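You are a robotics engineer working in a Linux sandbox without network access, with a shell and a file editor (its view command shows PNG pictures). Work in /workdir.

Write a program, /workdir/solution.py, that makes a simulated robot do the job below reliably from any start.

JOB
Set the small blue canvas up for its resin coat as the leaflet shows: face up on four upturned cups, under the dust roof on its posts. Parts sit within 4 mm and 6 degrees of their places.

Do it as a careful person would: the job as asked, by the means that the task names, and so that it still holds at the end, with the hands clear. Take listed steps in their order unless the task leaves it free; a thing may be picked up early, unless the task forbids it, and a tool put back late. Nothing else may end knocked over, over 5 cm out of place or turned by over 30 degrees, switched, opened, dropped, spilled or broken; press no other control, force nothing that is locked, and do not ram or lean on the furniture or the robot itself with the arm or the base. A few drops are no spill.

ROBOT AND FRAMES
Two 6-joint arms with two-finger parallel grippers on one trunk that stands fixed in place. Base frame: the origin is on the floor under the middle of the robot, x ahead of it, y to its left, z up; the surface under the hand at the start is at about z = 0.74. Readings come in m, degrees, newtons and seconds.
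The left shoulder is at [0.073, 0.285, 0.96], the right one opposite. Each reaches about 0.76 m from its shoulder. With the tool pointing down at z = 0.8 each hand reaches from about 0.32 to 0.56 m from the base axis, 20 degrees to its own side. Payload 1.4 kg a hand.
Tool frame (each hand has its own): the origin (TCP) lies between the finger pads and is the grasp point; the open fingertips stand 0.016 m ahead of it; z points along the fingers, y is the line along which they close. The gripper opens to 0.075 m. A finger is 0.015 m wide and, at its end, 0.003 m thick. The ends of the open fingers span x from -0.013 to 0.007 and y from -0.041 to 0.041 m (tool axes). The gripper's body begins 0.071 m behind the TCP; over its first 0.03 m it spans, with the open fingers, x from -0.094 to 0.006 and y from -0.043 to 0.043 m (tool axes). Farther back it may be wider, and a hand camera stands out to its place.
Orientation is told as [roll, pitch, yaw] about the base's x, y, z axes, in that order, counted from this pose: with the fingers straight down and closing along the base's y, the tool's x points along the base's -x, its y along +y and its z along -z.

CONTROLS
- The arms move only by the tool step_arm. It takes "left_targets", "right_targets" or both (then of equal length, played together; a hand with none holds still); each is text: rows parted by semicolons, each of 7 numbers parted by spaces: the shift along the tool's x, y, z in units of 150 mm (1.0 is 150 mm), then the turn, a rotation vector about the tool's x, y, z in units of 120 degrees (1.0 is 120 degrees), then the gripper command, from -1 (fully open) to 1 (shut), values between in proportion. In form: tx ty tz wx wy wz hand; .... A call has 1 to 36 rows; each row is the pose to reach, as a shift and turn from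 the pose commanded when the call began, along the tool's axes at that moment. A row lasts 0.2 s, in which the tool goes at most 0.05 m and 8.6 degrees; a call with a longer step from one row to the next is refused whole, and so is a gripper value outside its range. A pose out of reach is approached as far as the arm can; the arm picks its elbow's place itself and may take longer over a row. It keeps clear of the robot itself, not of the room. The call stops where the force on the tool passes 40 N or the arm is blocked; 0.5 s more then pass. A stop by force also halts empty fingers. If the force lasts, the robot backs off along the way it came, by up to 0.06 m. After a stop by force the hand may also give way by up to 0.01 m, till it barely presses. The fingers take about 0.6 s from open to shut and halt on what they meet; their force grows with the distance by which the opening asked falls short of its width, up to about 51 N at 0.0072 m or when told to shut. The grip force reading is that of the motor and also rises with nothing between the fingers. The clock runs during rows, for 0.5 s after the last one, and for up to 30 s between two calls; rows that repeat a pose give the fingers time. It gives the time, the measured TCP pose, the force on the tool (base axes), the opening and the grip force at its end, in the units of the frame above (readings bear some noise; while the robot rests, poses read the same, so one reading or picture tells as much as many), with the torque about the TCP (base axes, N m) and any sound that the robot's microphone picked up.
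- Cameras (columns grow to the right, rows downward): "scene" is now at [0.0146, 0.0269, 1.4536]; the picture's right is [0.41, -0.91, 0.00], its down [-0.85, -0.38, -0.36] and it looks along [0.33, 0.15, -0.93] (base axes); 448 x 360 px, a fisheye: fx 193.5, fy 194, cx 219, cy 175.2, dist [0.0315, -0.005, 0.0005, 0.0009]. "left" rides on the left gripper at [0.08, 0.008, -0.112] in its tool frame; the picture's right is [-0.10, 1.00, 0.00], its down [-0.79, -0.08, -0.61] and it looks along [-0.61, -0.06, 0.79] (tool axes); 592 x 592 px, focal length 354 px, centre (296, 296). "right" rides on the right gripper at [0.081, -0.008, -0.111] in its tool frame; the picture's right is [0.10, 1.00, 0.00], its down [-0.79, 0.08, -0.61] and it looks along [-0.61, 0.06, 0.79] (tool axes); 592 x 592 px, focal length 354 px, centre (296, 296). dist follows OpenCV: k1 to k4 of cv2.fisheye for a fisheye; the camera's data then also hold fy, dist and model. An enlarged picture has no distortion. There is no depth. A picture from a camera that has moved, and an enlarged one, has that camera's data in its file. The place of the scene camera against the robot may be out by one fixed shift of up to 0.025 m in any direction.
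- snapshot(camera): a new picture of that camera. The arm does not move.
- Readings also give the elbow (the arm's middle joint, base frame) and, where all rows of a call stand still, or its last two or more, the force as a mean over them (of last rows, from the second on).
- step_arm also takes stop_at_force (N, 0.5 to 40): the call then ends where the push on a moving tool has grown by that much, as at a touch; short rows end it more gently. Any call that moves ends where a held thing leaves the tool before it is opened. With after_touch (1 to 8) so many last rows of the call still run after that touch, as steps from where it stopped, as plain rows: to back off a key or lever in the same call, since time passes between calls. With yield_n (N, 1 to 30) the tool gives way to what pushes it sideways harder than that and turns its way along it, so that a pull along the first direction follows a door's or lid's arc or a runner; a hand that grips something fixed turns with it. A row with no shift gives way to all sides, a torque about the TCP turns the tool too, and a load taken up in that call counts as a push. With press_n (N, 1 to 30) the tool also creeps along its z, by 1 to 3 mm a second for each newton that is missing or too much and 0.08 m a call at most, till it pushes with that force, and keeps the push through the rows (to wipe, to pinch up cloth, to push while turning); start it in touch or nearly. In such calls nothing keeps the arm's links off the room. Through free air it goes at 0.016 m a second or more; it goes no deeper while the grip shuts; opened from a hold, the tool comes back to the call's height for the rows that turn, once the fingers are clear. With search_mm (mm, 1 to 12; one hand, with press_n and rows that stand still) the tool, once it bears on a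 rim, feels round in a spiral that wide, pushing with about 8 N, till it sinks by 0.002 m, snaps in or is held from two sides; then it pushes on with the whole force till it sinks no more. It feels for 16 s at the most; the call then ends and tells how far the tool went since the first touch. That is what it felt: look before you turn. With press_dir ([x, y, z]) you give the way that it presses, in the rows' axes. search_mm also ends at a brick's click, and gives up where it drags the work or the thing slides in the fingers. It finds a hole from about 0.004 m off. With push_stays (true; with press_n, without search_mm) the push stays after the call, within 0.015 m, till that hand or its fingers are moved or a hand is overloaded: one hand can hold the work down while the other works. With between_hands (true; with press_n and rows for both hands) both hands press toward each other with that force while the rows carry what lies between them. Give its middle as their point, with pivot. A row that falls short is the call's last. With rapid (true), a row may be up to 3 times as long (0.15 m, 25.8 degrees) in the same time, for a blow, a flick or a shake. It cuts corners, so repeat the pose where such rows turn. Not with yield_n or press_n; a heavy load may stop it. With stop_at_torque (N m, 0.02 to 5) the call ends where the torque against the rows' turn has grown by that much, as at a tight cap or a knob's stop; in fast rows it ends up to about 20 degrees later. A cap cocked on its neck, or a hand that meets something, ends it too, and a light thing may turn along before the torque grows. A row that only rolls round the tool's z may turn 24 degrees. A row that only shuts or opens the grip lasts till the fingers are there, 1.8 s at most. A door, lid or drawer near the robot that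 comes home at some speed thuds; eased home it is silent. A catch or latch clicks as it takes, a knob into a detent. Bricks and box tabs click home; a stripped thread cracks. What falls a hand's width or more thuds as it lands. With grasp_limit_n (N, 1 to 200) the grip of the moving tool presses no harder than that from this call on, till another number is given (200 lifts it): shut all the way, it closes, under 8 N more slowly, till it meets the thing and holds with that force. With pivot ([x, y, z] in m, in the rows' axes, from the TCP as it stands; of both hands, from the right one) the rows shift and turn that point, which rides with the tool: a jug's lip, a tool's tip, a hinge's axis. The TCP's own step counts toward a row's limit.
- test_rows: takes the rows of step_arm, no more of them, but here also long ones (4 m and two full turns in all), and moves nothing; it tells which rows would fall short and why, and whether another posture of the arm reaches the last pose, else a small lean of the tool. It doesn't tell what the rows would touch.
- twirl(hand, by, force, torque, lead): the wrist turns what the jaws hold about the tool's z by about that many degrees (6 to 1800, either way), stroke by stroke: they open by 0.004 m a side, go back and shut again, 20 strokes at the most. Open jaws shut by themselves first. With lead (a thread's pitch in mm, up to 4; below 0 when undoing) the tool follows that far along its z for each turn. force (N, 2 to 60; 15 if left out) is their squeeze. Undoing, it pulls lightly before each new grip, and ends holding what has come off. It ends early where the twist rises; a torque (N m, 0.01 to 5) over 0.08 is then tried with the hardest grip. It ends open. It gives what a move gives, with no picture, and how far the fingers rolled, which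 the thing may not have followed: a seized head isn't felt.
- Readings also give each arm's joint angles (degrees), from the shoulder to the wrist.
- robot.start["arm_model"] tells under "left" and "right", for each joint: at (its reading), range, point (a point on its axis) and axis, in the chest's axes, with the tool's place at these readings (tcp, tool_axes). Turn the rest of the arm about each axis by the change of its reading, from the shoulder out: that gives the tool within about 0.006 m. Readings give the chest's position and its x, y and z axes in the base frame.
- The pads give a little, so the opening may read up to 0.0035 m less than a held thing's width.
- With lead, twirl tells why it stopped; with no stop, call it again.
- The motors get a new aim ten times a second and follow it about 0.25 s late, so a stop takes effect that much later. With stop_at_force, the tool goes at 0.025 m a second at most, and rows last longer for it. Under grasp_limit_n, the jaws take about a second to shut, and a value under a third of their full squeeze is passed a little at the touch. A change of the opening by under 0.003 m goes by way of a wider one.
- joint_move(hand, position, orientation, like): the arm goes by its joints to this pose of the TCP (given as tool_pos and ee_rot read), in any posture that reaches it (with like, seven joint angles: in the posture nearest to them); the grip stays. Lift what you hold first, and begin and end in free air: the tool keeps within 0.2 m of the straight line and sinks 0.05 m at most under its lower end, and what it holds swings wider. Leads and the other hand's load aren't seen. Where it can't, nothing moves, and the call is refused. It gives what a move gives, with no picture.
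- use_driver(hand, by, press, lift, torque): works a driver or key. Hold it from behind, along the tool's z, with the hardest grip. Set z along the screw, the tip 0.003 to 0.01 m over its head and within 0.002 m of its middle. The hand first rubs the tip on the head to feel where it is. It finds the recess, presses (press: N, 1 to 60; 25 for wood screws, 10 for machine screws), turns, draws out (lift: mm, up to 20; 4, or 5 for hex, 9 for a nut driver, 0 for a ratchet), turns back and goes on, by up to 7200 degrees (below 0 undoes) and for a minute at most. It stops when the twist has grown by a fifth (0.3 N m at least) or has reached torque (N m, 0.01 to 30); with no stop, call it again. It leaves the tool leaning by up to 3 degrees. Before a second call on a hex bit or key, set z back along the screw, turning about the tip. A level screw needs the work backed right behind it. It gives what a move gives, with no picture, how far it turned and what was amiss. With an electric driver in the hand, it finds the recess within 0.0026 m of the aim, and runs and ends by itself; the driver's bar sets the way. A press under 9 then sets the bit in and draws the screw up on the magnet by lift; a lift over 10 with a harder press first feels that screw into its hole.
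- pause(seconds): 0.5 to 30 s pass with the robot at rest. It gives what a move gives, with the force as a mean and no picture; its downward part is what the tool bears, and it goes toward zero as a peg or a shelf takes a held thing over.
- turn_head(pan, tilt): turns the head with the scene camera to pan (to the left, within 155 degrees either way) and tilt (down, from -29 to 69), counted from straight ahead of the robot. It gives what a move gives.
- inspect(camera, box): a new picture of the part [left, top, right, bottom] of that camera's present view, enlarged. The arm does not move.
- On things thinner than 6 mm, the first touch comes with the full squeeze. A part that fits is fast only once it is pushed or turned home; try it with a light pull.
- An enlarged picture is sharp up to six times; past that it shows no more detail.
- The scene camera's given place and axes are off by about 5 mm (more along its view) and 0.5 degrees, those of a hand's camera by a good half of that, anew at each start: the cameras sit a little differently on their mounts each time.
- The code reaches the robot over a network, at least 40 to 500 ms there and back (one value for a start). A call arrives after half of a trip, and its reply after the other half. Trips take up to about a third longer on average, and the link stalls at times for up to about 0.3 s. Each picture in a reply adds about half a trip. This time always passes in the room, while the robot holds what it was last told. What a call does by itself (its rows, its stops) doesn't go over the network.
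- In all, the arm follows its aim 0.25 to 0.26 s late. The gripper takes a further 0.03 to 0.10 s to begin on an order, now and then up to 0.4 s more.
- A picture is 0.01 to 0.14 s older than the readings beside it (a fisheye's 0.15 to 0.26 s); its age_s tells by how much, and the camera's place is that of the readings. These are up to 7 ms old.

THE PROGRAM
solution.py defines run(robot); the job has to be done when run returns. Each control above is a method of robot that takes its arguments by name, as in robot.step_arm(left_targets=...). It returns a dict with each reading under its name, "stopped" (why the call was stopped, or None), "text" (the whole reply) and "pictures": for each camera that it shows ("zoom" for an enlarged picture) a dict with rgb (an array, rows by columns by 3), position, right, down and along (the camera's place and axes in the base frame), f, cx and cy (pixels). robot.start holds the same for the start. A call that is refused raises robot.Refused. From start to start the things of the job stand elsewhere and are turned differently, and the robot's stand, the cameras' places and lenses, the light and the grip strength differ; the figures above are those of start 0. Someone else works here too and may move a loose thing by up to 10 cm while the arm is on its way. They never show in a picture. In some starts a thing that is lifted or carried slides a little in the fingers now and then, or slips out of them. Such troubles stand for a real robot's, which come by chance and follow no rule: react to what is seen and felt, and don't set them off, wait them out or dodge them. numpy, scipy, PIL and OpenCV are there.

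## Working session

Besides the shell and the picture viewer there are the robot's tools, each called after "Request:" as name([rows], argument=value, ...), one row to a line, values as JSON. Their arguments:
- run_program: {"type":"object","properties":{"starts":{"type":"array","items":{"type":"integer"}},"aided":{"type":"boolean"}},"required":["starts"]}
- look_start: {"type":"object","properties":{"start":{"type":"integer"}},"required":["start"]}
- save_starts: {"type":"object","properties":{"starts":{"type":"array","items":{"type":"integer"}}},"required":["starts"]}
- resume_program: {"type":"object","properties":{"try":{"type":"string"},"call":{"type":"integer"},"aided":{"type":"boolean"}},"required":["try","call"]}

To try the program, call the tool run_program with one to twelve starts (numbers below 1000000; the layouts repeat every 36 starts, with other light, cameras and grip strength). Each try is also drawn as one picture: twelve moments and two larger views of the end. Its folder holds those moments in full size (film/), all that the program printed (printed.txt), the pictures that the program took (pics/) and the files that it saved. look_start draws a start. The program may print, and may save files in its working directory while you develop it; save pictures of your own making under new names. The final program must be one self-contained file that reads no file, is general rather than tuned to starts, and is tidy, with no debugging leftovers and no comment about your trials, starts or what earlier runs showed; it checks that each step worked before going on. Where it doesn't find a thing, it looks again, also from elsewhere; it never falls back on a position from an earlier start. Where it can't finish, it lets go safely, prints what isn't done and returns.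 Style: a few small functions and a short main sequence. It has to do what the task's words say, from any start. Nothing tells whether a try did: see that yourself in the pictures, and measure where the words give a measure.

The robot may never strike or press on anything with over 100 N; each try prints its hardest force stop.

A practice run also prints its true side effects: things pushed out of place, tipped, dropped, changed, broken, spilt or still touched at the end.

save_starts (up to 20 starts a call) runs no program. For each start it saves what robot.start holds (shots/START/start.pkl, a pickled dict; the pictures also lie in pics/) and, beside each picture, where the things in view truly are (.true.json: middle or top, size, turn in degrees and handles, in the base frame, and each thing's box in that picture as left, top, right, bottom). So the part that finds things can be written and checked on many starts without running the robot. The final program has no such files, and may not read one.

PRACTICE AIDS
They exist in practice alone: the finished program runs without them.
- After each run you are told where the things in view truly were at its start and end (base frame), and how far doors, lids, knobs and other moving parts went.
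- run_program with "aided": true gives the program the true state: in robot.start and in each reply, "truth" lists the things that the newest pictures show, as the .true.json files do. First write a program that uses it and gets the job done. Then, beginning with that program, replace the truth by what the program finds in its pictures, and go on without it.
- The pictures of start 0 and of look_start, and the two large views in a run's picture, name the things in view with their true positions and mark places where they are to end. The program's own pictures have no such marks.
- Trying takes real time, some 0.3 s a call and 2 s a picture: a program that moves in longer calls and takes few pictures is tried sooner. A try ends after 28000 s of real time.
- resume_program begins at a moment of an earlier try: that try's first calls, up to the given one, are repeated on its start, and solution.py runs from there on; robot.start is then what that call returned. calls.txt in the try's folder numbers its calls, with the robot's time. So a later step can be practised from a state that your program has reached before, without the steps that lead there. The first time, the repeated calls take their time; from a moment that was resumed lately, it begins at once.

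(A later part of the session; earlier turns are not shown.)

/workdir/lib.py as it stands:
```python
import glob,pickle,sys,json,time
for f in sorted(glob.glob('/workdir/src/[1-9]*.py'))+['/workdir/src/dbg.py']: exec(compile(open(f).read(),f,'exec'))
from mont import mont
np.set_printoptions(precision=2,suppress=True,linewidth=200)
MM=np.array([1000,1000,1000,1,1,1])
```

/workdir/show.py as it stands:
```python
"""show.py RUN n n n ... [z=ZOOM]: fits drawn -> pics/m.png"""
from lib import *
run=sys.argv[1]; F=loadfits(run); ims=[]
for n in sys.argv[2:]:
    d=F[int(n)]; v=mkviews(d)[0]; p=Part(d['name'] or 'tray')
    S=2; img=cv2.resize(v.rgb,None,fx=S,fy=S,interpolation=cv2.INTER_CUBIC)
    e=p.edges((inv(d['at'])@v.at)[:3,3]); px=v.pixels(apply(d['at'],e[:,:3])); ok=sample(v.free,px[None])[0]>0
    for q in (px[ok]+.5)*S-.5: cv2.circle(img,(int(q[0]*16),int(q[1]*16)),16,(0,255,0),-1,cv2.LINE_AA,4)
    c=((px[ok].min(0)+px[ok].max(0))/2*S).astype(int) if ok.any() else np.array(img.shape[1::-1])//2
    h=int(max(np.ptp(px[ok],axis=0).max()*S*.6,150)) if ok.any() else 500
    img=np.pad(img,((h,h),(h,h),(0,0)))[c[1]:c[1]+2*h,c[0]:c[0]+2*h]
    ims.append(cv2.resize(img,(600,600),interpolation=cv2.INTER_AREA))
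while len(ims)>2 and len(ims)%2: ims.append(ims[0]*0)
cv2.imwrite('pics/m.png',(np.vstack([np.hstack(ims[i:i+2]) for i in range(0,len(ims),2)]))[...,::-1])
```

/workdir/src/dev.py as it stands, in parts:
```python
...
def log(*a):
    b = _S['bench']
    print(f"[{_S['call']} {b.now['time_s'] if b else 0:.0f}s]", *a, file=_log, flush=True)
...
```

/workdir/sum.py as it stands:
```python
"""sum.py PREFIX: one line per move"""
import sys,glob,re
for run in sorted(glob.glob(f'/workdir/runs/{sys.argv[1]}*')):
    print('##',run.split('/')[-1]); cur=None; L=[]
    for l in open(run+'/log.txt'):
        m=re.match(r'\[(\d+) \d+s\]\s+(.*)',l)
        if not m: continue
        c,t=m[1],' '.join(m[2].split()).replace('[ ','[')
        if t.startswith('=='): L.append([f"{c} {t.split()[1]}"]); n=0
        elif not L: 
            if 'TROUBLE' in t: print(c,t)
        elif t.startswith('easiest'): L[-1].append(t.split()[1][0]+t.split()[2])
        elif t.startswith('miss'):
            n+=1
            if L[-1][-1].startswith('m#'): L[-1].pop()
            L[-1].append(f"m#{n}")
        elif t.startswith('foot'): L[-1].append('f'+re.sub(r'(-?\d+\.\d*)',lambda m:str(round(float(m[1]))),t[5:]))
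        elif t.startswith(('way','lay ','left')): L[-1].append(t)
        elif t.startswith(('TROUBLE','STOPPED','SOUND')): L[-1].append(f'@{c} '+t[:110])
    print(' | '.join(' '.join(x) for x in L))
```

Request:
run_program(starts=[43,42,45,40,44,47], aided=true)

```text
start 43: the program ran to its end; ended at 838 s after 432 calls; force stops 0; side effects: none; picture: runs/038_start43/film.png
truly, at the start (base frame, m): drip tray middle [0.43, 0.093, 0.753], turned -91.0 degrees; riser cup middle [0.281, -0.153, 0.762], turned -103.0 degrees; riser cup middle [0.315, -0.379, 0.762], turned -173.0 degrees; riser cup middle [0.273, -0.262, 0.762], turned -160.0 degrees; riser cup middle [0.348, -0.247, 0.762], turned -179.0 degrees; small blue canvas middle [0.486, -0.157, 0.784], turned -76.0 degrees; roof post middle [0.448, -0.337, 0.804], turned -76.0 degrees; roof post middle [0.491, -0.326, 0.804], turned -76.0 degrees; roof post middle [0.534, -0.315, 0.804], turned -76.0 degrees; roof post middle [0.576, -0.304, 0.804], turned -76.0 degrees; dust roof middle [0.425, 0.351, 0.766], turned -175.0 degrees; yellow t-shirt middle [0.443, -0.581, 0.766], its own corners (two of the hem, then the upper outer ends) [[0.461, -0.589, 0.741], [0.427, -0.531, 0.741], [0.405, -0.494, 0.745], [0.509, -0.654, 0.741]], the middle of its top edge [0.442, -0.466, 0.741], 24% lying open; canvas block middle [0.486, -0.157, 0.757], turned -76.0 degrees; post holder middle [0.512, -0.321, 0.753], turned -76.0 degrees; coating leaflet middle [0.697, 0.068, 0.873], turned -89.0 degrees
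truly, at the end (base frame, m): drip tray middle [0.429, 0.094, 0.753], turned -91.0 degrees; riser cup middle [0.477, 0.043, 0.766], turned -75.0 degrees; riser cup middle [0.379, 0.145, 0.766], turned -65.0 degrees; riser cup middle [0.377, 0.044, 0.766], turned -168.0 degrees; small blue canvas middle [0.431, 0.095, 0.798], turned -1.0 degrees; roof post middle [0.516, 0.197, 0.804], turned -23.0 degrees; roof post middle [0.347, 0.201, 0.804], turned -8.0 degrees; roof post middle [0.512, -0.013, 0.804], turned -36.0 degrees; roof post middle [0.342, -0.009, 0.804], turned -29.0 degrees; dust roof middle [0.429, 0.093, 0.87], turned 88.0 degrees; yellow t-shirt middle [0.443, -0.581, 0.766], its own corners (two of the hem, then the upper outer ends) [[0.461, -0.589, 0.741], [0.427, -0.531, 0.741], [0.405, -0.494, 0.745], [0.509, -0.654, 0.741]], the middle of its top edge [0.442, -0.466, 0.741], 24% lying open; red tape gun middle [0.445, 0.589, 0.769], turned 10.0 degrees; brown carton back bottom flap middle [0.323, 0.865, 0.751], turned to 0.0 degrees (shut 90.0, open 0.0)
truly, parts that move: brown carton back bottom flap turns from 90 (shut) to 0 (open) degrees: 0 at the start, 0 to 0 on the way, 0 at the end; brown carton right bottom flap turns from 90 (shut) to 0 (open) degrees: -0 at the start, -0 to -0 on the way, -0 at the end
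Trouble: the canvas has slid in the fingers
Trouble: a post does not enter its socket
The canvas lies on its cups under the roof.

start 42: the program ran to its end; ended at 826 s after 515 calls; force stops 0; side effects: none; picture: runs/038_start42/film.png
truly, at the start (base frame, m): drip tray middle [0.507, -0.016, 0.753], turned 90.0 degrees; riser cup middle [0.343, -0.385, 0.762], turned 150.0 degrees; riser cup middle [0.356, -0.273, 0.762], turned -87.0 degrees; riser cup middle [0.688, -0.302, 0.762], turned 52.0 degrees; riser cup middle [0.335, -0.151, 0.762], turned -80.0 degrees; small blue canvas middle [0.556, -0.245, 0.784], turned -90.0 degrees; roof post middle [0.47, -0.367, 0.804], turned -95.0 degrees; roof post middle [0.514, -0.372, 0.804], turned -95.0 degrees; roof post middle [0.558, -0.376, 0.804], turned -95.0 degrees; roof post middle [0.601, -0.38, 0.804], turned -95.0 degrees; dust roof middle [0.478, 0.296, 0.766], turned -82.0 degrees; yellow t-shirt middle [0.493, -0.631, 0.766], its own corners (two of the hem, then the upper outer ends) [[0.511, -0.639, 0.741], [0.477, -0.581, 0.741], [0.455, -0.544, 0.745], [0.559, -0.704, 0.741]], the middle of its top edge [0.492, -0.516, 0.741], 24% lying open; post holder middle [0.536, -0.374, 0.753], turned -95.0 degrees; coating leaflet middle [0.737, 0.085, 0.873], turned -91.0 degrees; canvas block middle [0.556, -0.245, 0.757], turned -90.0 degrees
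truly, at the end (base frame, m): drip tray middle [0.507, -0.016, 0.753], turned 90.0 degrees; riser cup middle [0.558, 0.033, 0.766], turned 122.0 degrees; small blue canvas middle [0.507, -0.017, 0.798], turned 179.0 degrees; roof post middle [0.593, 0.089, 0.804], turned -29.0 degrees; roof post middle [0.592, -0.121, 0.804], turned -65.0 degrees; roof post middle [0.422, 0.089, 0.804], turned -36.0 degrees; roof post middle [0.673, -0.262, 0.804], turned -36.0 degrees; dust roof middle [0.478, 0.296, 0.766], turned -82.0 degrees; yellow t-shirt middle [0.493, -0.631, 0.766], its own corners (two of the hem, then the upper outer ends) [[0.511, -0.639, 0.741], [0.477, -0.581, 0.741], [0.455, -0.544, 0.745], [0.559, -0.704, 0.741]], the middle of its top edge [0.492, -0.516, 0.741], 24% lying open; brown carton back bottom flap middle [0.372, 0.815, 0.751], turned to 0.0 degrees (shut 90.0, open 0.0)
truly, parts that move: brown carton back bottom flap turns from 90 (shut) to 0 (open) degrees: 0 at the start, 0 to 0 on the way, 0 at the end; brown carton right bottom flap turns from 90 (shut) to 0 (open) degrees: -0 at the start, -0 to -0 on the way, -0 at the end
Trouble: the cup is not to be seen in the fingers
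Trouble: a post does not enter its socket
Trouble: the post is not where it was
Trouble: the post is not where it was
Trouble: the post is not where it was
Trouble: no arm gets at the post
Trouble: the post is not where it was
Trouble: no arm gets at the post
Trouble: the post is not where it was
Trouble: no arm gets at the post
Trouble: the post is not where it was
Trouble: no arm gets at the post
Not in place: post, roof

start 45: the program ran to its end; ended at 958 s after 430 calls; force stops 0; side effects: none; picture: runs/038_start45/film.png
truly, at the start (base frame, m): drip tray middle [0.416, 0.063, 0.753], turned -88.0 degrees; riser cup middle [0.276, -0.121, 0.762], turned 163.0 degrees; riser cup middle [0.35, -0.241, 0.762], turned 80.0 degrees; riser cup middle [0.324, -0.33, 0.762], turned 13.0 degrees; riser cup middle [0.351, -0.155, 0.762], turned 178.0 degrees; small blue canvas middle [0.492, -0.204, 0.784], turned -88.0 degrees; roof post middle [0.442, -0.34, 0.804], turned -85.0 degrees; roof post middle [0.485, -0.336, 0.804], turned -85.0 degrees; roof post middle [0.529, -0.332, 0.804], turned -85.0 degrees; roof post middle [0.573, -0.328, 0.804], turned -85.0 degrees; dust roof middle [0.436, 0.33, 0.766], turned -90.0 degrees; yellow t-shirt middle [0.443, -0.581, 0.766], its own corners (two of the hem, then the upper outer ends) [[0.461, -0.589, 0.741], [0.427, -0.531, 0.741], [0.405, -0.494, 0.745], [0.509, -0.654, 0.741]], the middle of its top edge [0.442, -0.466, 0.741], 24% lying open; coating leaflet middle [0.661, 0.128, 0.873], turned -92.0 degrees; canvas block middle [0.492, -0.204, 0.757], turned -88.0 degrees; post holder middle [0.507, -0.334, 0.753], turned -85.0 degrees
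truly, at the end (base frame, m): drip tray middle [0.416, 0.064, 0.753], turned -88.0 degrees; riser cup middle [0.365, 0.11, 0.766], turned 124.0 degrees; riser cup middle [0.369, 0.011, 0.766], turned 63.0 degrees; small blue canvas middle [0.414, 0.063, 0.798], turned -178.0 degrees; roof post middle [0.498, 0.171, 0.804], turned -4.0 degrees; roof post middle [0.327, 0.165, 0.804], turned -11.0 degrees; roof post middle [0.505, -0.038, 0.804], turned -52.0 degrees; roof post middle [0.335, -0.045, 0.804], turned -40.0 degrees; dust roof middle [0.417, 0.063, 0.87], turned -88.0 degrees; yellow t-shirt middle [0.443, -0.581, 0.766], its own corners (two of the hem, then the upper outer ends) [[0.461, -0.589, 0.741], [0.427, -0.531, 0.741], [0.405, -0.494, 0.745], [0.509, -0.654, 0.741]], the middle of its top edge [0.442, -0.466, 0.741], 24% lying open; red tape gun middle [0.445, 0.589, 0.769], turned 10.0 degrees
truly, parts that move: brown carton back bottom flap turns from 90 (shut) to 0 (open) degrees: 0 at the start, 0 to 0 on the way, 0 at the end; brown carton right bottom flap turns from 90 (shut) to 0 (open) degrees: -0 at the start, -0 to -0 on the way, -0 at the end
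Trouble: the post has slid in the fingers
Trouble: the post has slid in the fingers
Trouble: the post has slid in the fingers
The canvas lies on its cups under the roof.

start 40: the program ran to its end; ended at 815 s after 373 calls; force stops 0; side effects: none; picture: runs/038_start40/film.png
truly, at the start (base frame, m): drip tray middle [0.406, 0.05, 0.753], turned -93.0 degrees; riser cup middle [0.237, -0.159, 0.762], turned 74.0 degrees; riser cup middle [0.276, -0.261, 0.762], turned -90.0 degrees; riser cup middle [0.268, -0.337, 0.762], turned 74.0 degrees; riser cup middle [0.654, -0.334, 0.762], turned -93.0 degrees; small blue canvas middle [0.427, -0.193, 0.784], turned -94.0 degrees; roof post middle [0.343, -0.317, 0.804], turned -89.0 degrees; roof post middle [0.387, -0.316, 0.804], turned -89.0 degrees; roof post middle [0.431, -0.315, 0.804], turned -89.0 degrees; roof post middle [0.475, -0.314, 0.804], turned -89.0 degrees; dust roof middle [0.375, 0.324, 0.766], turned -13.0 degrees; post holder middle [0.409, -0.316, 0.753], turned -89.0 degrees; coating leaflet middle [0.64, 0.082, 0.873], turned -87.0 degrees; yellow t-shirt middle [0.393, -0.581, 0.766], its own corners (two of the hem, then the upper outer ends) [[0.411, -0.589, 0.741], [0.377, -0.531, 0.741], [0.355, -0.494, 0.745], [0.459, -0.654, 0.741]], the middle of its top edge [0.392, -0.466, 0.741], 24% lying open
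truly, at the end (base frame, m): drip tray middle [0.407, 0.047, 0.753], turned -93.0 degrees; riser cup middle [0.359, 0.099, 0.766], turned 128.0 degrees; riser cup middle [0.353, -0.001, 0.766], turned -176.0 degrees; small blue canvas middle [0.405, 0.047, 0.798], turned -93.0 degrees; roof post middle [0.497, 0.148, 0.804], turned -7.0 degrees; roof post middle [0.327, 0.156, 0.804], turned -20.0 degrees; roof post middle [0.487, -0.062, 0.804], turned -49.0 degrees; roof post middle [0.316, -0.054, 0.804], turned -43.0 degrees; dust roof middle [0.407, 0.047, 0.87], turned -92.0 degrees; yellow t-shirt middle [0.393, -0.581, 0.766], its own corners (two of the hem, then the upper outer ends) [[0.411, -0.589, 0.741], [0.377, -0.531, 0.741], [0.355, -0.494, 0.745], [0.459, -0.654, 0.741]], the middle of its top edge [0.392, -0.466, 0.741], 24% lying open; red tape gun middle [0.395, 0.589, 0.769], turned 10.0 degrees; brown carton back bottom flap middle [0.273, 0.865, 0.751], turned to 0.0 degrees (shut 90.0, open 0.0); post holder middle [0.409, -0.315, 0.753], turned -88.0 degrees
truly, parts that move: brown carton back bottom flap turns from 90 (shut) to 0 (open) degrees: 0 at the start, 0 to 0 on the way, 0 at the end; brown carton right wall turns from 90 (shut) to 0 (open) degrees: 2 at the start, 2 to 2 on the way, 2 at the end; brown carton right bottom flap turns from 90 (shut) to 0 (open) degrees: -0 at the start, -0 to -0 on the way, -0 at the end
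The canvas lies on its cups under the roof.

start 44: the program ran to its end; ended at 887 s after 476 calls; force stops 0; side effects: none; picture: runs/038_start44/film.png
truly, at the start (base frame, m): drip tray middle [0.473, -0.119, 0.753], turned 88.0 degrees; riser cup middle [0.715, -0.324, 0.762], turned 6.0 degrees; riser cup middle [0.359, -0.294, 0.762], turned 95.0 degrees; riser cup middle [0.331, -0.403, 0.762], turned -4.0 degrees; riser cup middle [0.405, -0.405, 0.762], turned 99.0 degrees; small blue canvas middle [0.544, -0.353, 0.784], turned -86.0 degrees; roof post middle [0.556, -0.485, 0.804], turned -94.0 degrees; roof post middle [0.6, -0.488, 0.804], turned -94.0 degrees; roof post middle [0.643, -0.492, 0.804], turned -94.0 degrees; dust roof middle [0.449, 0.187, 0.766], turned -170.0 degrees; canvas block middle [0.544, -0.353, 0.757], turned -86.0 degrees; post holder middle [0.578, -0.487, 0.753], turned -94.0 degrees
truly, at the end (base frame, m): drip tray middle [0.472, -0.116, 0.753], turned 90.0 degrees; riser cup middle [0.523, -0.067, 0.766], turned 71.0 degrees; riser cup middle [0.423, -0.066, 0.766], turned 124.0 degrees; riser cup middle [0.422, -0.166, 0.766], turned 37.0 degrees; riser cup middle [0.522, -0.166, 0.766], turned 128.0 degrees; small blue canvas middle [0.47, -0.118, 0.798], turned 0.0 degrees; roof post middle [0.557, -0.013, 0.804], turned -59.0 degrees; roof post middle [0.557, -0.221, 0.804], turned -45.0 degrees; roof post middle [0.388, -0.011, 0.804], turned -34.0 degrees; roof post middle [0.386, -0.22, 0.804], turned -54.0 degrees; dust roof middle [0.474, -0.111, 0.87], turned -90.0 degrees; brown carton back bottom flap middle [0.372, 0.715, 0.751], turned to 0.0 degrees (shut 90.0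, open 0.0)
truly, parts that move: brown carton back bottom flap turns from 90 (shut) to 0 (open) degrees: 0 at the start, 0 to 0 on the way, 0 at the end; brown carton right bottom flap turns from 90 (shut) to 0 (open) degrees: -0 at the start, -0 to -0 on the way, -0 at the end; brown carton right wall turns from 90 (shut) to 0 (open) degrees: 2 at the start, 2 to 2 on the way, 2 at the end
Trouble: the left arm stopped: stopped in row 13 (left hand): the held thing left the tool; the commanded pose is now the measured one
Trouble: the right hand has met something
Trouble: the right hand has met something
Trouble: no arm gets at the canvas
Trouble: no arm gets at the canvas
Trouble: no arm gets at the canvas
Trouble: no arm gets at the canvas
Trouble: no arm gets at the canvas
Trouble: no arm gets at the canvas
Trouble: no arm gets at the canvas
Not in place: canvas, roof

start 47: the program ran to its end; ended at 1034 s after 500 calls; force stops 0; side effects: none; picture: runs/038_start47/film.png
truly, at the start (base frame, m): drip tray middle [0.468, -0.035, 0.753], turned 78.0 degrees; riser cup middle [0.337, -0.247, 0.762], turned 161.0 degrees; riser cup middle [0.428, -0.246, 0.762], turned -94.0 degrees; riser cup middle [0.388, -0.363, 0.762], turned 26.0 degrees; small blue canvas middle [0.556, -0.245, 0.784], turned -90.0 degrees; roof post middle [0.481, -0.376, 0.804], turned -85.0 degrees; roof post middle [0.525, -0.372, 0.804], turned -85.0 degrees; roof post middle [0.569, -0.368, 0.804], turned -85.0 degrees; roof post middle [0.613, -0.365, 0.804], turned -85.0 degrees; dust roof middle [0.445, 0.263, 0.766], turned -103.0 degrees; yellow t-shirt middle [0.493, -0.631, 0.766], its own corners (two of the hem, then the upper outer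 ends) [[0.511, -0.639, 0.741], [0.477, -0.581, 0.741], [0.455, -0.544, 0.745], [0.559, -0.704, 0.741]], the middle of its top edge [0.492, -0.516, 0.741], 24% lying open; post holder middle [0.547, -0.37, 0.753], turned -85.0 degrees
truly, at the end (base frame, m): drip tray middle [0.469, -0.035, 0.753], turned 78.0 degrees; riser cup middle [0.529, 0.004, 0.766], turned -141.0 degrees; small blue canvas middle [0.469, -0.035, 0.798], turned -102.0 degrees; roof post middle [0.574, 0.05, 0.804], turned -37.0 degrees; roof post middle [0.408, 0.085, 0.804], turned -32.0 degrees; roof post middle [0.57, -0.366, 0.804], turned -92.0 degrees; roof post middle [0.611, -0.364, 0.804], turned -86.0 degrees; dust roof middle [0.445, 0.263, 0.766], turned -103.0 degrees; yellow t-shirt middle [0.493, -0.631, 0.766], its own corners (two of the hem, then the upper outer ends) [[0.511, -0.639, 0.741], [0.476, -0.581, 0.741], [0.454, -0.545, 0.745], [0.559, -0.704, 0.741]], the middle of its top edge [0.488, -0.513, 0.741], 24% lying open; brown carton back bottom flap middle [0.372, 0.815, 0.751], turned to 0.0 degrees (shut 90.0, open 0.0)
truly, parts that move: brown carton right bottom flap turns from 90 (shut) to 0 (open) degrees: -0 at the start, -0 to -0 on the way, -0 at the end; brown carton back bottom flap turns from 90 (shut) to 0 (open) degrees: 0 at the start, 0 to 0 on the way, 0 at the end
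Trouble: the fingers missed the post
Trouble: the fingers missed the post
Trouble: the post is not where it was
Trouble: the post is not where it was
Trouble: the post is not where it was
Trouble: the post is not where it was
Trouble: the post is not where it was
Trouble: the post is not where it was
Trouble: the post is not where it was
Trouble: the post is not where it was
Not in place: post, post, roof
```

```bash
cd /workdir && python3 sum.py 038 | sed 's/TROUBLE //g; s/the post is not where it was/NOTTHERE/g; s/no arm gets at the/NOARM/g; s/f\[[-01]* [-01]* -[5-9] *\] f\[[-01]* [-01]* -2[0-3] *\]/in/g'
```

```text
## 038_start40
43 cup r2.8 m#1 | 69 cup l1.4 m#1 | 95 cup r1.4 m#1 | 121 cup r0.9 m#1 | 147 canvas l15.9 way -95 28 slant 10 lay -93 16 m#1 | 173 canvas l0.8 left 5.0 left 1.4 left -0.3 | 193 post r1.6 m#1 in | 222 post l2.0 m#2 in | 254 post r2.5 m#1 in | 283 post r2.0 m#1 in | 312 post r1.6 m#1 in | 341 roof l1.3 m#3
## 038_start42
43 cup r19.2 @53 the cup is not to be seen in the fingers | 55 cup m#1 | 76 cup r1.7 m#1 | 102 cup r1.3 m#1 | 128 cup r0.8 m#1 | 154 canvas l6.8 way -2 8 slant 5 lay -90 14 m#2 | 189 canvas l0.8 left 5.0 left -0.7 | 207 post r1.8 m#3 in | 244 post l3.3 m#1 in | 275 post r2.9 m#2 f[6 -1 0] @294 a post does not enter its socket | 296 post m#1 in | 322 post r2.5 m#3 f[0 -1 -3] in | 363 post r23.1 @365 NOTTHERE | 383 post r23.6 @385 NOTTHERE | 403 post r23.3 @405 NOTTHERE | 419 post @419 NOARM post | 429 post r31.2 @431 NOTTHERE | 445 post @445 NOARM post | 455 post r32.2 @457 NOTTHERE | 475 post @475 NOARM post | 489 post r34.0 @491 NOTTHERE | 505 post @505 NOARM post
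## 038_start43
43 cup r3.3 m#1 | 71 cup r2.0 m#2 | 102 cup l1.4 m#1 | 130 cup r1.1 m#1 | 158 canvas l13.4 way -75 14 slant 20 lay -1 22 @169 the canvas has slid in the fingers | 171 canvas lay -1 26 m#1 | 194 canvas l3.2 left 6.0 left 0.9 | 214 post r1.8 m#3 in | 251 post l2.0 m#2 in | 285 post r3.3 m#1 f[5 4 1] @301 a post does not enter its socket | 303 post m#2 in | 330 post r2.6 m#1 f[0 0 -3] in | 365 post r2.3 m#3 in | 400 roof l1.2 m#3
## 038_start44
43 cup r26.2 m#1 | 69 cup r1.0 m#1 | 95 cup r0.8 m#1 | 121 cup r0.7 m#1 | 147 canvas r10.3 way 4 22 slant 0 lay 87 16 m#1 | 173 canvas r0.7 left 4.4 left 1.0 | 191 post r3.7 m#1 f[0 0 -3] in | 228 post r2.6 m#2 in | 260 post r3.2 m#1 f[0 0 -6] f[0 0 -19] | 291 post r4.0 m#2 in | 323 roof l3.2 @331 STOPPED step_arm stopped in row 13 (left hand): the held thing left the tool; the commanded pose is now the me @331 SOUND ['heard: thud'] @331 the left arm stopped: stopped in row 13 (left hand): the held thing left the tool; the commanded pose  | 346 roof r2.8 @353 the right hand has met something @355 the right hand has met something | 364 roof m#2 | 386 canvas r10.9 left -0.3 | 406 canvas @406 NOARM canvas | 416 canvas @416 NOARM canvas | 426 canvas @426 NOARM canvas | 436 canvas @436 NOARM canvas | 446 canvas @446 NOARM canvas | 456 canvas @456 NOARM canvas | 466 canvas @466 NOARM canvas
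## 038_start45
43 cup l1.7 m#1 | 69 cup r1.4 m#1 | 95 cup l1.2 m#1 | 121 cup r0.8 m#1 | 147 canvas l8.2 way 2 10 slant -5 lay -88 16 m#1 | 173 canvas l0.9 left 4.8 left -0.5 | 191 post r1.8 m#2 in | 223 post l1.9 m#3 f[1 0 -5] f[2 -1 -21] | 258 post r2.7 @269 the post has slid in the fingers | 271 post m#3 f[0 0 -2] in | 305 post r2.5 m#1 @319 the post has slid in the fingers | 321 post @325 the post has slid in the fingers | 338 post m#4 in | 369 post r2.5 m#1 in | 398 roof l1.2 m#3
## 038_start47
43 cup r26.1 m#1 | 69 cup r1.1 m#1 | 95 cup r1.1 m#1 | 121 cup r0.7 m#1 | 147 canvas r8.5 way 0 20 slant -5 lay -12 14 m#1 | 173 canvas l0.2 left 5.1 left 2.2 left -0.3 | 193 post r1.8 m#2 in | 227 post l3.5 m#1 f[1 0 -2] in | 258 post r2.5 m#4 f[-1 -1 -6] f[0 -1 -19] | 300 post r2.4 @306 the fingers missed the post | 320 post r2.4 @326 the fingers missed the post | 344 post r52.6 @346 NOTTHERE | 362 post r39.6 @364 NOTTHERE | 380 post r52.3 @382 NOTTHERE | 400 post r39.6 @402 NOTTHERE | 420 post r52.2 @422 NOTTHERE | 440 post r39.5 @442 NOTTHERE | 460 post r52.3 @462 NOTTHERE | 480 post r39.6 @482 NOTTHERE
```

```bash
cd /workdir && cat > sl.sh <<'E'
#!/bin/bash
# sl.sh RUN A B [grep-pattern]
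awk -F'[][ ]' -v a=$2 -v b=$3 '$2>=a && $2<=b' /workdir/runs/$1/log.txt | grep -v "refit tray\|learn" | grep "${4:-.}" | sed 's/  */ /g; s/\[ /[/g; s/ \]/]/g; s/\([0-9][0-9][0-9]\)\.[0-9]*/\1/g; s/ [0-9]*s\]/]/; s/relocate\/refit/rr/' | cut -c1-${W:-150}
E
chmod +x sl.sh; ./sl.sh 038_start42 43 54; echo; ./sl.sh 038_start42 346 366; echo;  ./sl.sh 038_start47 286 326
```

```text
[43] == cup [685 -322 740] yaw -0.0 lean 0.0 -> [553 13.4 744] yaw 90.2 lean 0.0
[43] easiest right 19.2
[44] pinch/travel r n21 [645 -295 839] lag [-2.4 -1.2 4.6] q [7 59 51 39 -23 -37] w 69.7 g 0.0 F [-8.9, -2.1, -1.1]
[45] fit25 pinch/register cup sh 1.00 n 42 [687 -323 739] yaw -0.0 lean 0.0 d [1.2 -0.9 -0.5] T [688, -302, 762] 52.0 0 E [2. -0.2 0.]
[46] pinch/glide r n14 [667 -308 804] lag [1.6 -0.8 1.7] q [5 69 40 39 -22 -35] w 69.7 g 0.0 F [2.6, -0.1, 0.4]
[47] fit26 pinch/register cup sh 1.00 n 37 [687 -323 741] yaw 0.0 lean 0.3 d [1.8 -1.3 1.3] T [688, -302, 762] 52.0 0 E [2.5 -0.5 1.8]
[48] pinch/glide r n18 [677 -317 770] lag [-3.1 0.1 -7.4] q [4 78 29 42 -22 -34] w 69.7 g 0.1 F [9.1, 0.3, -0.6]
[49] take/grip r n8 [677 -318 770] lag [-3.2 -0.4 -7.7] q [4 77 30 41 -22 -34] w 45.2 g 12.9 F [-3.0, -0.2, -1.1]
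[50] step/glide r n11 [673 -319 789] lag [-7.2 -1.6 -13.7] q [4 77 25 47 -22 -34] w 45.2 g 12.9 F [5.8, 0.5, -1.2]
[51] hover/travel r n16 [549 3.1 799] lag [2.4 -3.3 -4.9] q [34 57 65 21 0 1] w 45.2 g 12.3 F [7.0, 4.5, -0.9]
[52] step/glide r n11 [545 4.6 801] lag [-1.5 -1.7 -3.3] q [35 56 66 21 0 2] w 45.2 g 12.7 F [0.3, 0.8, -0.7]
[53] fit27 feel/register tray sh 0.91 n 89 [505 -34.9 741] yaw 90.2 lean 0.5 d [1.6 1.9 1.7] T [507, -16, 753] 90.0 0 E [1.6 1.8 1.7]
[53] fit28 feel/find_held cup sh 0.26 n 14 [551 8.6 770] yaw 72.2 lean 4.2 d [0.5 -1.2 1.7] T [560, 33, 796] 123 1 E [-4.4 -2.7 -3.5]
[53] fit29 feel/find_held cup sh 0.58 n 31 [558 14. 771] yaw 72.2 lean 3.0 d [13.4 8.2 2.2] T [560, 33, 796] 123 1 E [2.7 2.5 -2.6]
[53] TROUBLE the cup is not to be seen in the fingers

[346] fit242 plant/register tray sh 0.88 n 66 [502 -36.4 740] yaw 90.1 lean 0.0 d [-0.3 0.5 0.3] T [507, -16, 753] 90.0 0 E [-0.3 0.5 0.3]
[346] foot [-0. -0.8 -9.]
[347] step/glide r n15 [413 62. 822] lag [-1. -0.1 0.4] q [48 43 84 18 0 2] w 10.8 g 50.6 F [-2.1, -2.6, -0.1]
[348] fit243 plant/register tray sh 0.90 n 57 [503 -37.2 739] yaw 89.9 lean 0.1 d [-0. -0.3 -0.2] T [507, -16, 753] 90.0 0 E [-0. -0.3 -0.2]
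[348] foot [0.1 -0.5 -20.6]
[349] release/grip r n4 [413 62.1 822] lag [-1. -0. 0.5] q [48 43 84 18 0 2] w 35.7 g 0.2 F [-1.1, -1.0, 0.3]
[350] withdraw/glide r n12 [397 41.5 862] lag [-0.8 -0.6 -3.] q [48 34 89 23 0 2] w 35.7 g 0.1 F [1.4, 1.1, -1.1]
[351] park/travel r n25 [133 -545 998] lag [0.7 4.3 -4.4] q [-75 -1 101 75 1 1] w 35.7 g 0.1 F [0.7, 0.8, -1.1]
[357] fit246 attempt/update post sh 0.74 n 83 [584 -140 744] yaw 30.0 lean 0.0 d [-3.3 1.1 0.] T [592, -121, 804] -65.0 0 E [-4. 1.8 -0.]
[358] fit247 rr post sh 0.66 n 74 [587 -141 744] yaw 30.0 lean 0.0 d [-0. -0.1 0.] T [592, -121, 804] -65.0 0 E [-0.7 0.6 -0.]
[359] fit248 rr post sh 0.65 n 73 [587 -141 744] yaw 30.0 lean 0.0 d [0. -0.1 0.] T [592, -121, 804] -65.0 0 E [-0.7 0.6 -0.]
[360] fit249 rr post sh 0.97 n 109 [417 68.1 744] yaw 60.0 lean 0.0 d [-0.5 -0.1 0.] T [422, 89, 804] -36.0 0 E [-0.5 -0.1 -0.]
[361] fit250 rr post sh 0.99 n 111 [417 68.2 744] yaw 60.0 lean 0.0 d [-0.6 -0.1 0.] T [422, 89, 804] -36.0 0 E [-0.6 -0.1 -0.]
[361] fit251 attempt/update post sh 0.97 n 95 [596 -399 747] yaw -41.5 lean 89.2 d [-4.5 2.2 0.] T [592, -121, 804] -65.0 0 E [52.9 -297 -55.4]
[362] fit252 rr post sh 0.92 n 90 [596 -400 747] yaw -41.3 lean 89.2 d [-4.5 1.8 0.] T [590, -381, 804] -95.0 6 E [55. -38.2 -55.4]
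[363] fit253 rr post sh 0.92 n 90 [596 -400 747] yaw -41.4 lean 89.2 d [-4.5 1.9 0.] T [590, -381, 804] -95.0 6 E [55. -38.1 -55.4]
[363] == post [596 -400 747] yaw -41.3 lean 89.2 -> [418 -141 744] yaw 90.0 lean 0.0
[363] easiest right 23.1
[364] pinch/travel r n17 [594 -405 818] lag [-3.6 -3.1 5.1] q [-6 49 73 28 -17 -31] w 35.7 g 0.1 F [-4.2, -0.6, 1.7]
[365] fit254 pinch/register post sh 0.02 n 2 [684 -481 749] yaw -41.4 lean 90.8 d [-2. -2.2 -0.] T [615, -356, 804] -87.0 8 E [28.1 -65.4 -55.5]
[365] TROUBLE the post is not where it was

[286] release/grip r n4 [399 96.2 823] lag [-1.2 -1.2 -0.1] q [48 47 76 32 0 0] w 35.7 g 0.1 F [-1.2, -1.4, -0.2]
[287] withdraw/glide r n12 [384 81.9 865] lag [-0.6 -0.3 -3.1] q [48 39 79 37 0 0] w 35.7 g 0.0 F [1.7, 2.3, -2.1]
[288] park/travel r n23 [117 -524 1000] lag [1.7 1.3 -4.7] q [-75 -2 101 74 1 1] w 35.7 g 0.1 F [0.9, 1.3, -3.1]
[294] fit183 attempt/update post sh 0.82 n 92 [402 101 744] yaw 53.6 lean 0.0 d [-3.5 -1. 0.] T [408, 85, 804] -32.0 0 E [-3. -0.2 -0.]
[295] fit184 rr post sh 0.86 n 96 [405 103 744] yaw 53.6 lean 0.0 d [-0.1 0.4 0.] T [408, 85, 804] -32.0 0 E [0.4 1.2 -0.]
[296] fit185 rr post sh 0.84 n 94 [405 103 744] yaw 53.6 lean 0.0 d [0.3 0.6 0.] T [408, 85, 804] -32.0 0 E [0.8 1.4 -0.]
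[296] fit186 attempt/update post sh 0.79 n 89 [563 -351 744] yaw -0.0 lean 0.0 d [-2.7 1.2 0.] T [611, -364, 804] -86.0 0 E [-45. -4.2 -0.]
[297] fit187 rr post sh 0.82 n 92 [563 -351 744] yaw -0.0 lean 0.0 d [-2.6 1.1 0.] T [566, -367, 804] -86.0 0 E [0.1 -1.2 -0.]
[298] fit188 rr post sh 0.78 n 87 [562 -351 744] yaw 0.0 lean 0.0 d [-3.1 1.1 0.] T [566, -367, 804] -86.0 0 E [-0.5 -1.3 -0.]
[298] fit189 attempt/update post sh 0.90 n 101 [607 -348 744] yaw -0.0 lean 0.0 d [-2.5 0.5 0.] T [611, -364, 804] -86.0 0 E [-0.7 -1.4 0.]
[299] fit190 rr post sh 0.94 n 105 [607 -348 744] yaw -0.0 lean 0.0 d [-2.4 0.4 0.] T [611, -364, 804] -86.0 0 E [-0.6 -1.5 0.]
[300] fit191 rr post sh 0.94 n 105 [607 -348 744] yaw -0.0 lean 0.0 d [-2.4 0.4 0.] T [611, -364, 804] -86.0 0 E [-0.6 -1.5 0.]
[300] == post [563 -351 744] yaw -0.0 lean 0.0 -> [526 -138 744] yaw 77.6 lean 0.0
[300] easiest right 2.4
[301] pinch/travel r n16 [522 -345 891] lag [-5.1 -0.4 2.6] q [-8 34 81 41 1 1] w 35.7 g 0.1 F [-6.0, 0.2, -0.4]
[302] fit192 pinch/register post sh 0.51 n 57 [542 -350 754] yaw 0.1 lean 1.3 d [-20.4 0.8 10.3] T [566, -367, 804] -86.0 0 E [-20.4 0.8 10.3]
[303] pinch/glide r n12 [544 -348 851] lag [-0. 0.1 -0.6] q [-7 36 86 34 -1 1] w 35.7 g 0.1 F [1.3, 0.4, 0.1]
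[304] fit193 pinch/register post sh 0.56 n 64 [556 -351 740] yaw 0.1 lean 0.9 d [-6.3 0.1 -3.2] T [566, -367, 804] -86.0 0 E [-5.4 -0.8 -3.2]
[305] pinch/glide r n18 [556 -350 824] lag [-0.8 0.1 -1.] q [-7 40 85 31 -1 2] w 35.7 g 0.0 F [0.8, -0.1, 0.1]
[306] take/grip r n8 [556 -350 824] lag [-0.9 0.2 -1.] q [-7 40 85 31 -1 2] w 0.3 g 41.7 F [2.4, -0.8, 0.2]
[306] TROUBLE the fingers missed the post
[308] release/grip r n4 [556 -349 823] lag [-1. 0.3 -1.1] q [-7 40 85 31 -1 2] w 30.0 g 0.1 F [2.3, 0.2, -0.4]
[309] withdraw/glide r n12 [536 -345 866] lag [-0.3 1.7 -4.] q [-7 33 87 37 -1 2] w 30.0 g 0.0 F [6.4, -0.2, -0.6]
[310] park/travel r n16 [114 -526 999] lag [-1.1 -1.1 -5.2] q [-75 -1 101 73 0 0] w 30.0 g 0.0 F [-0.1, 2.0, -3.0]
[316] fit196 attempt/update post sh 0.84 n 94 [402 102 744] yaw 53.6 lean 0.0 d [-3.1 -1.3 0.] T [408, 85, 804] -32.0 0 E [-2.7 -0.1 -0.]
[317] fit197 rr post sh 0.91 n 102 [405 103 744] yaw 53.6 lean 0.0 d [0.3 0.2 0.] T [408, 85, 804] -32.0 0 E [0.7 1.4 -0.]
[318] fit198 rr post sh 0.86 n 96 [405 103 744] yaw 53.6 lean 0.0 d [0.3 0.2 0.] T [408, 85, 804] -32.0 0 E [0.7 1.4 -0.]
[319] fit199 rr post sh 0.83 n 93 [563 -351 744] yaw -0.0 lean 0.0 d [-0.1 0.1 0.] T [566, -367, 804] -86.0 0 E [-0.1 -1.2 -0.]
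[320] fit200 rr post sh 0.77 n 86 [562 -351 744] yaw -0.0 lean 0.0 d [-0.5 -0. 0.] T [566, -367, 804] -86.0 0 E [-0.4 -1.3 -0.]
[320] == post [563 -351 744] yaw -0.0 lean 0.0 -> [526 -138 744] yaw 77.6 lean 0.0
[320] easiest right 2.4
[321] pinch/travel r n16 [523 -348 891] lag [-4.1 -3.1 3.3] q [-8 34 81 41 1 2] w 36.1 g 0.1 F [0.9, 0.3, 0.6]
[322] fit201 pinch/register post sh 0.60 n 67 [541 -350 749] yaw 0.0 lean 0.8 d [-21.9 0.8 5.6] T [566, -367, 804] -86.0 0 E [-21.9 0.5 5.6]
[323] pinch/glide r n12 [543 -347 852] lag [-1.2 0.3 0.2] q [-7 36 87 33 0 1] w 36.1 g 0.0 F [-3.7, -0.3, -0.7]
[324] fit202 pinch/register post sh 0.53 n 60 [560 -351 744] yaw 0.1 lean 0.6 d [-2.8 -0.4 0.6] T [566, -367, 804] -86.0 0 E [-2.8 -1. 0.6]
[325] pinch/glide r n18 [557 -350 824] lag [0. -0.3 -1.] q [-7 40 86 30 0 2] w 36.1 g 0.1 F [-0.1, -0.3, 0.6]
[326] take/grip r n8 [557 -350 824] lag [0. -0.3 -0.9] q [-7 40 86 30 0 2] w 0.0 g 41.5 F [0.1, -0.8, 0.0]
[326] TROUBLE the fingers missed the post
```

```bash
cd /workdir && python3 show.py 038_start47 192 193; cp pics/m.png pics/m1.png; ./sl.sh 038_start42 55 80 post | head -12; python3 show.py 038_start42 28 29; python3 -c "
import cv2,numpy as np
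cv2.imwrite('pics/m.png',cv2.resize(np.hstack([cv2.imread('pics/m1.png'),cv2.imread('pics/m.png')]),None,fx=.75,fy=.75,interpolation=cv2.INTER_AREA))"
```

```text
(no output)
```

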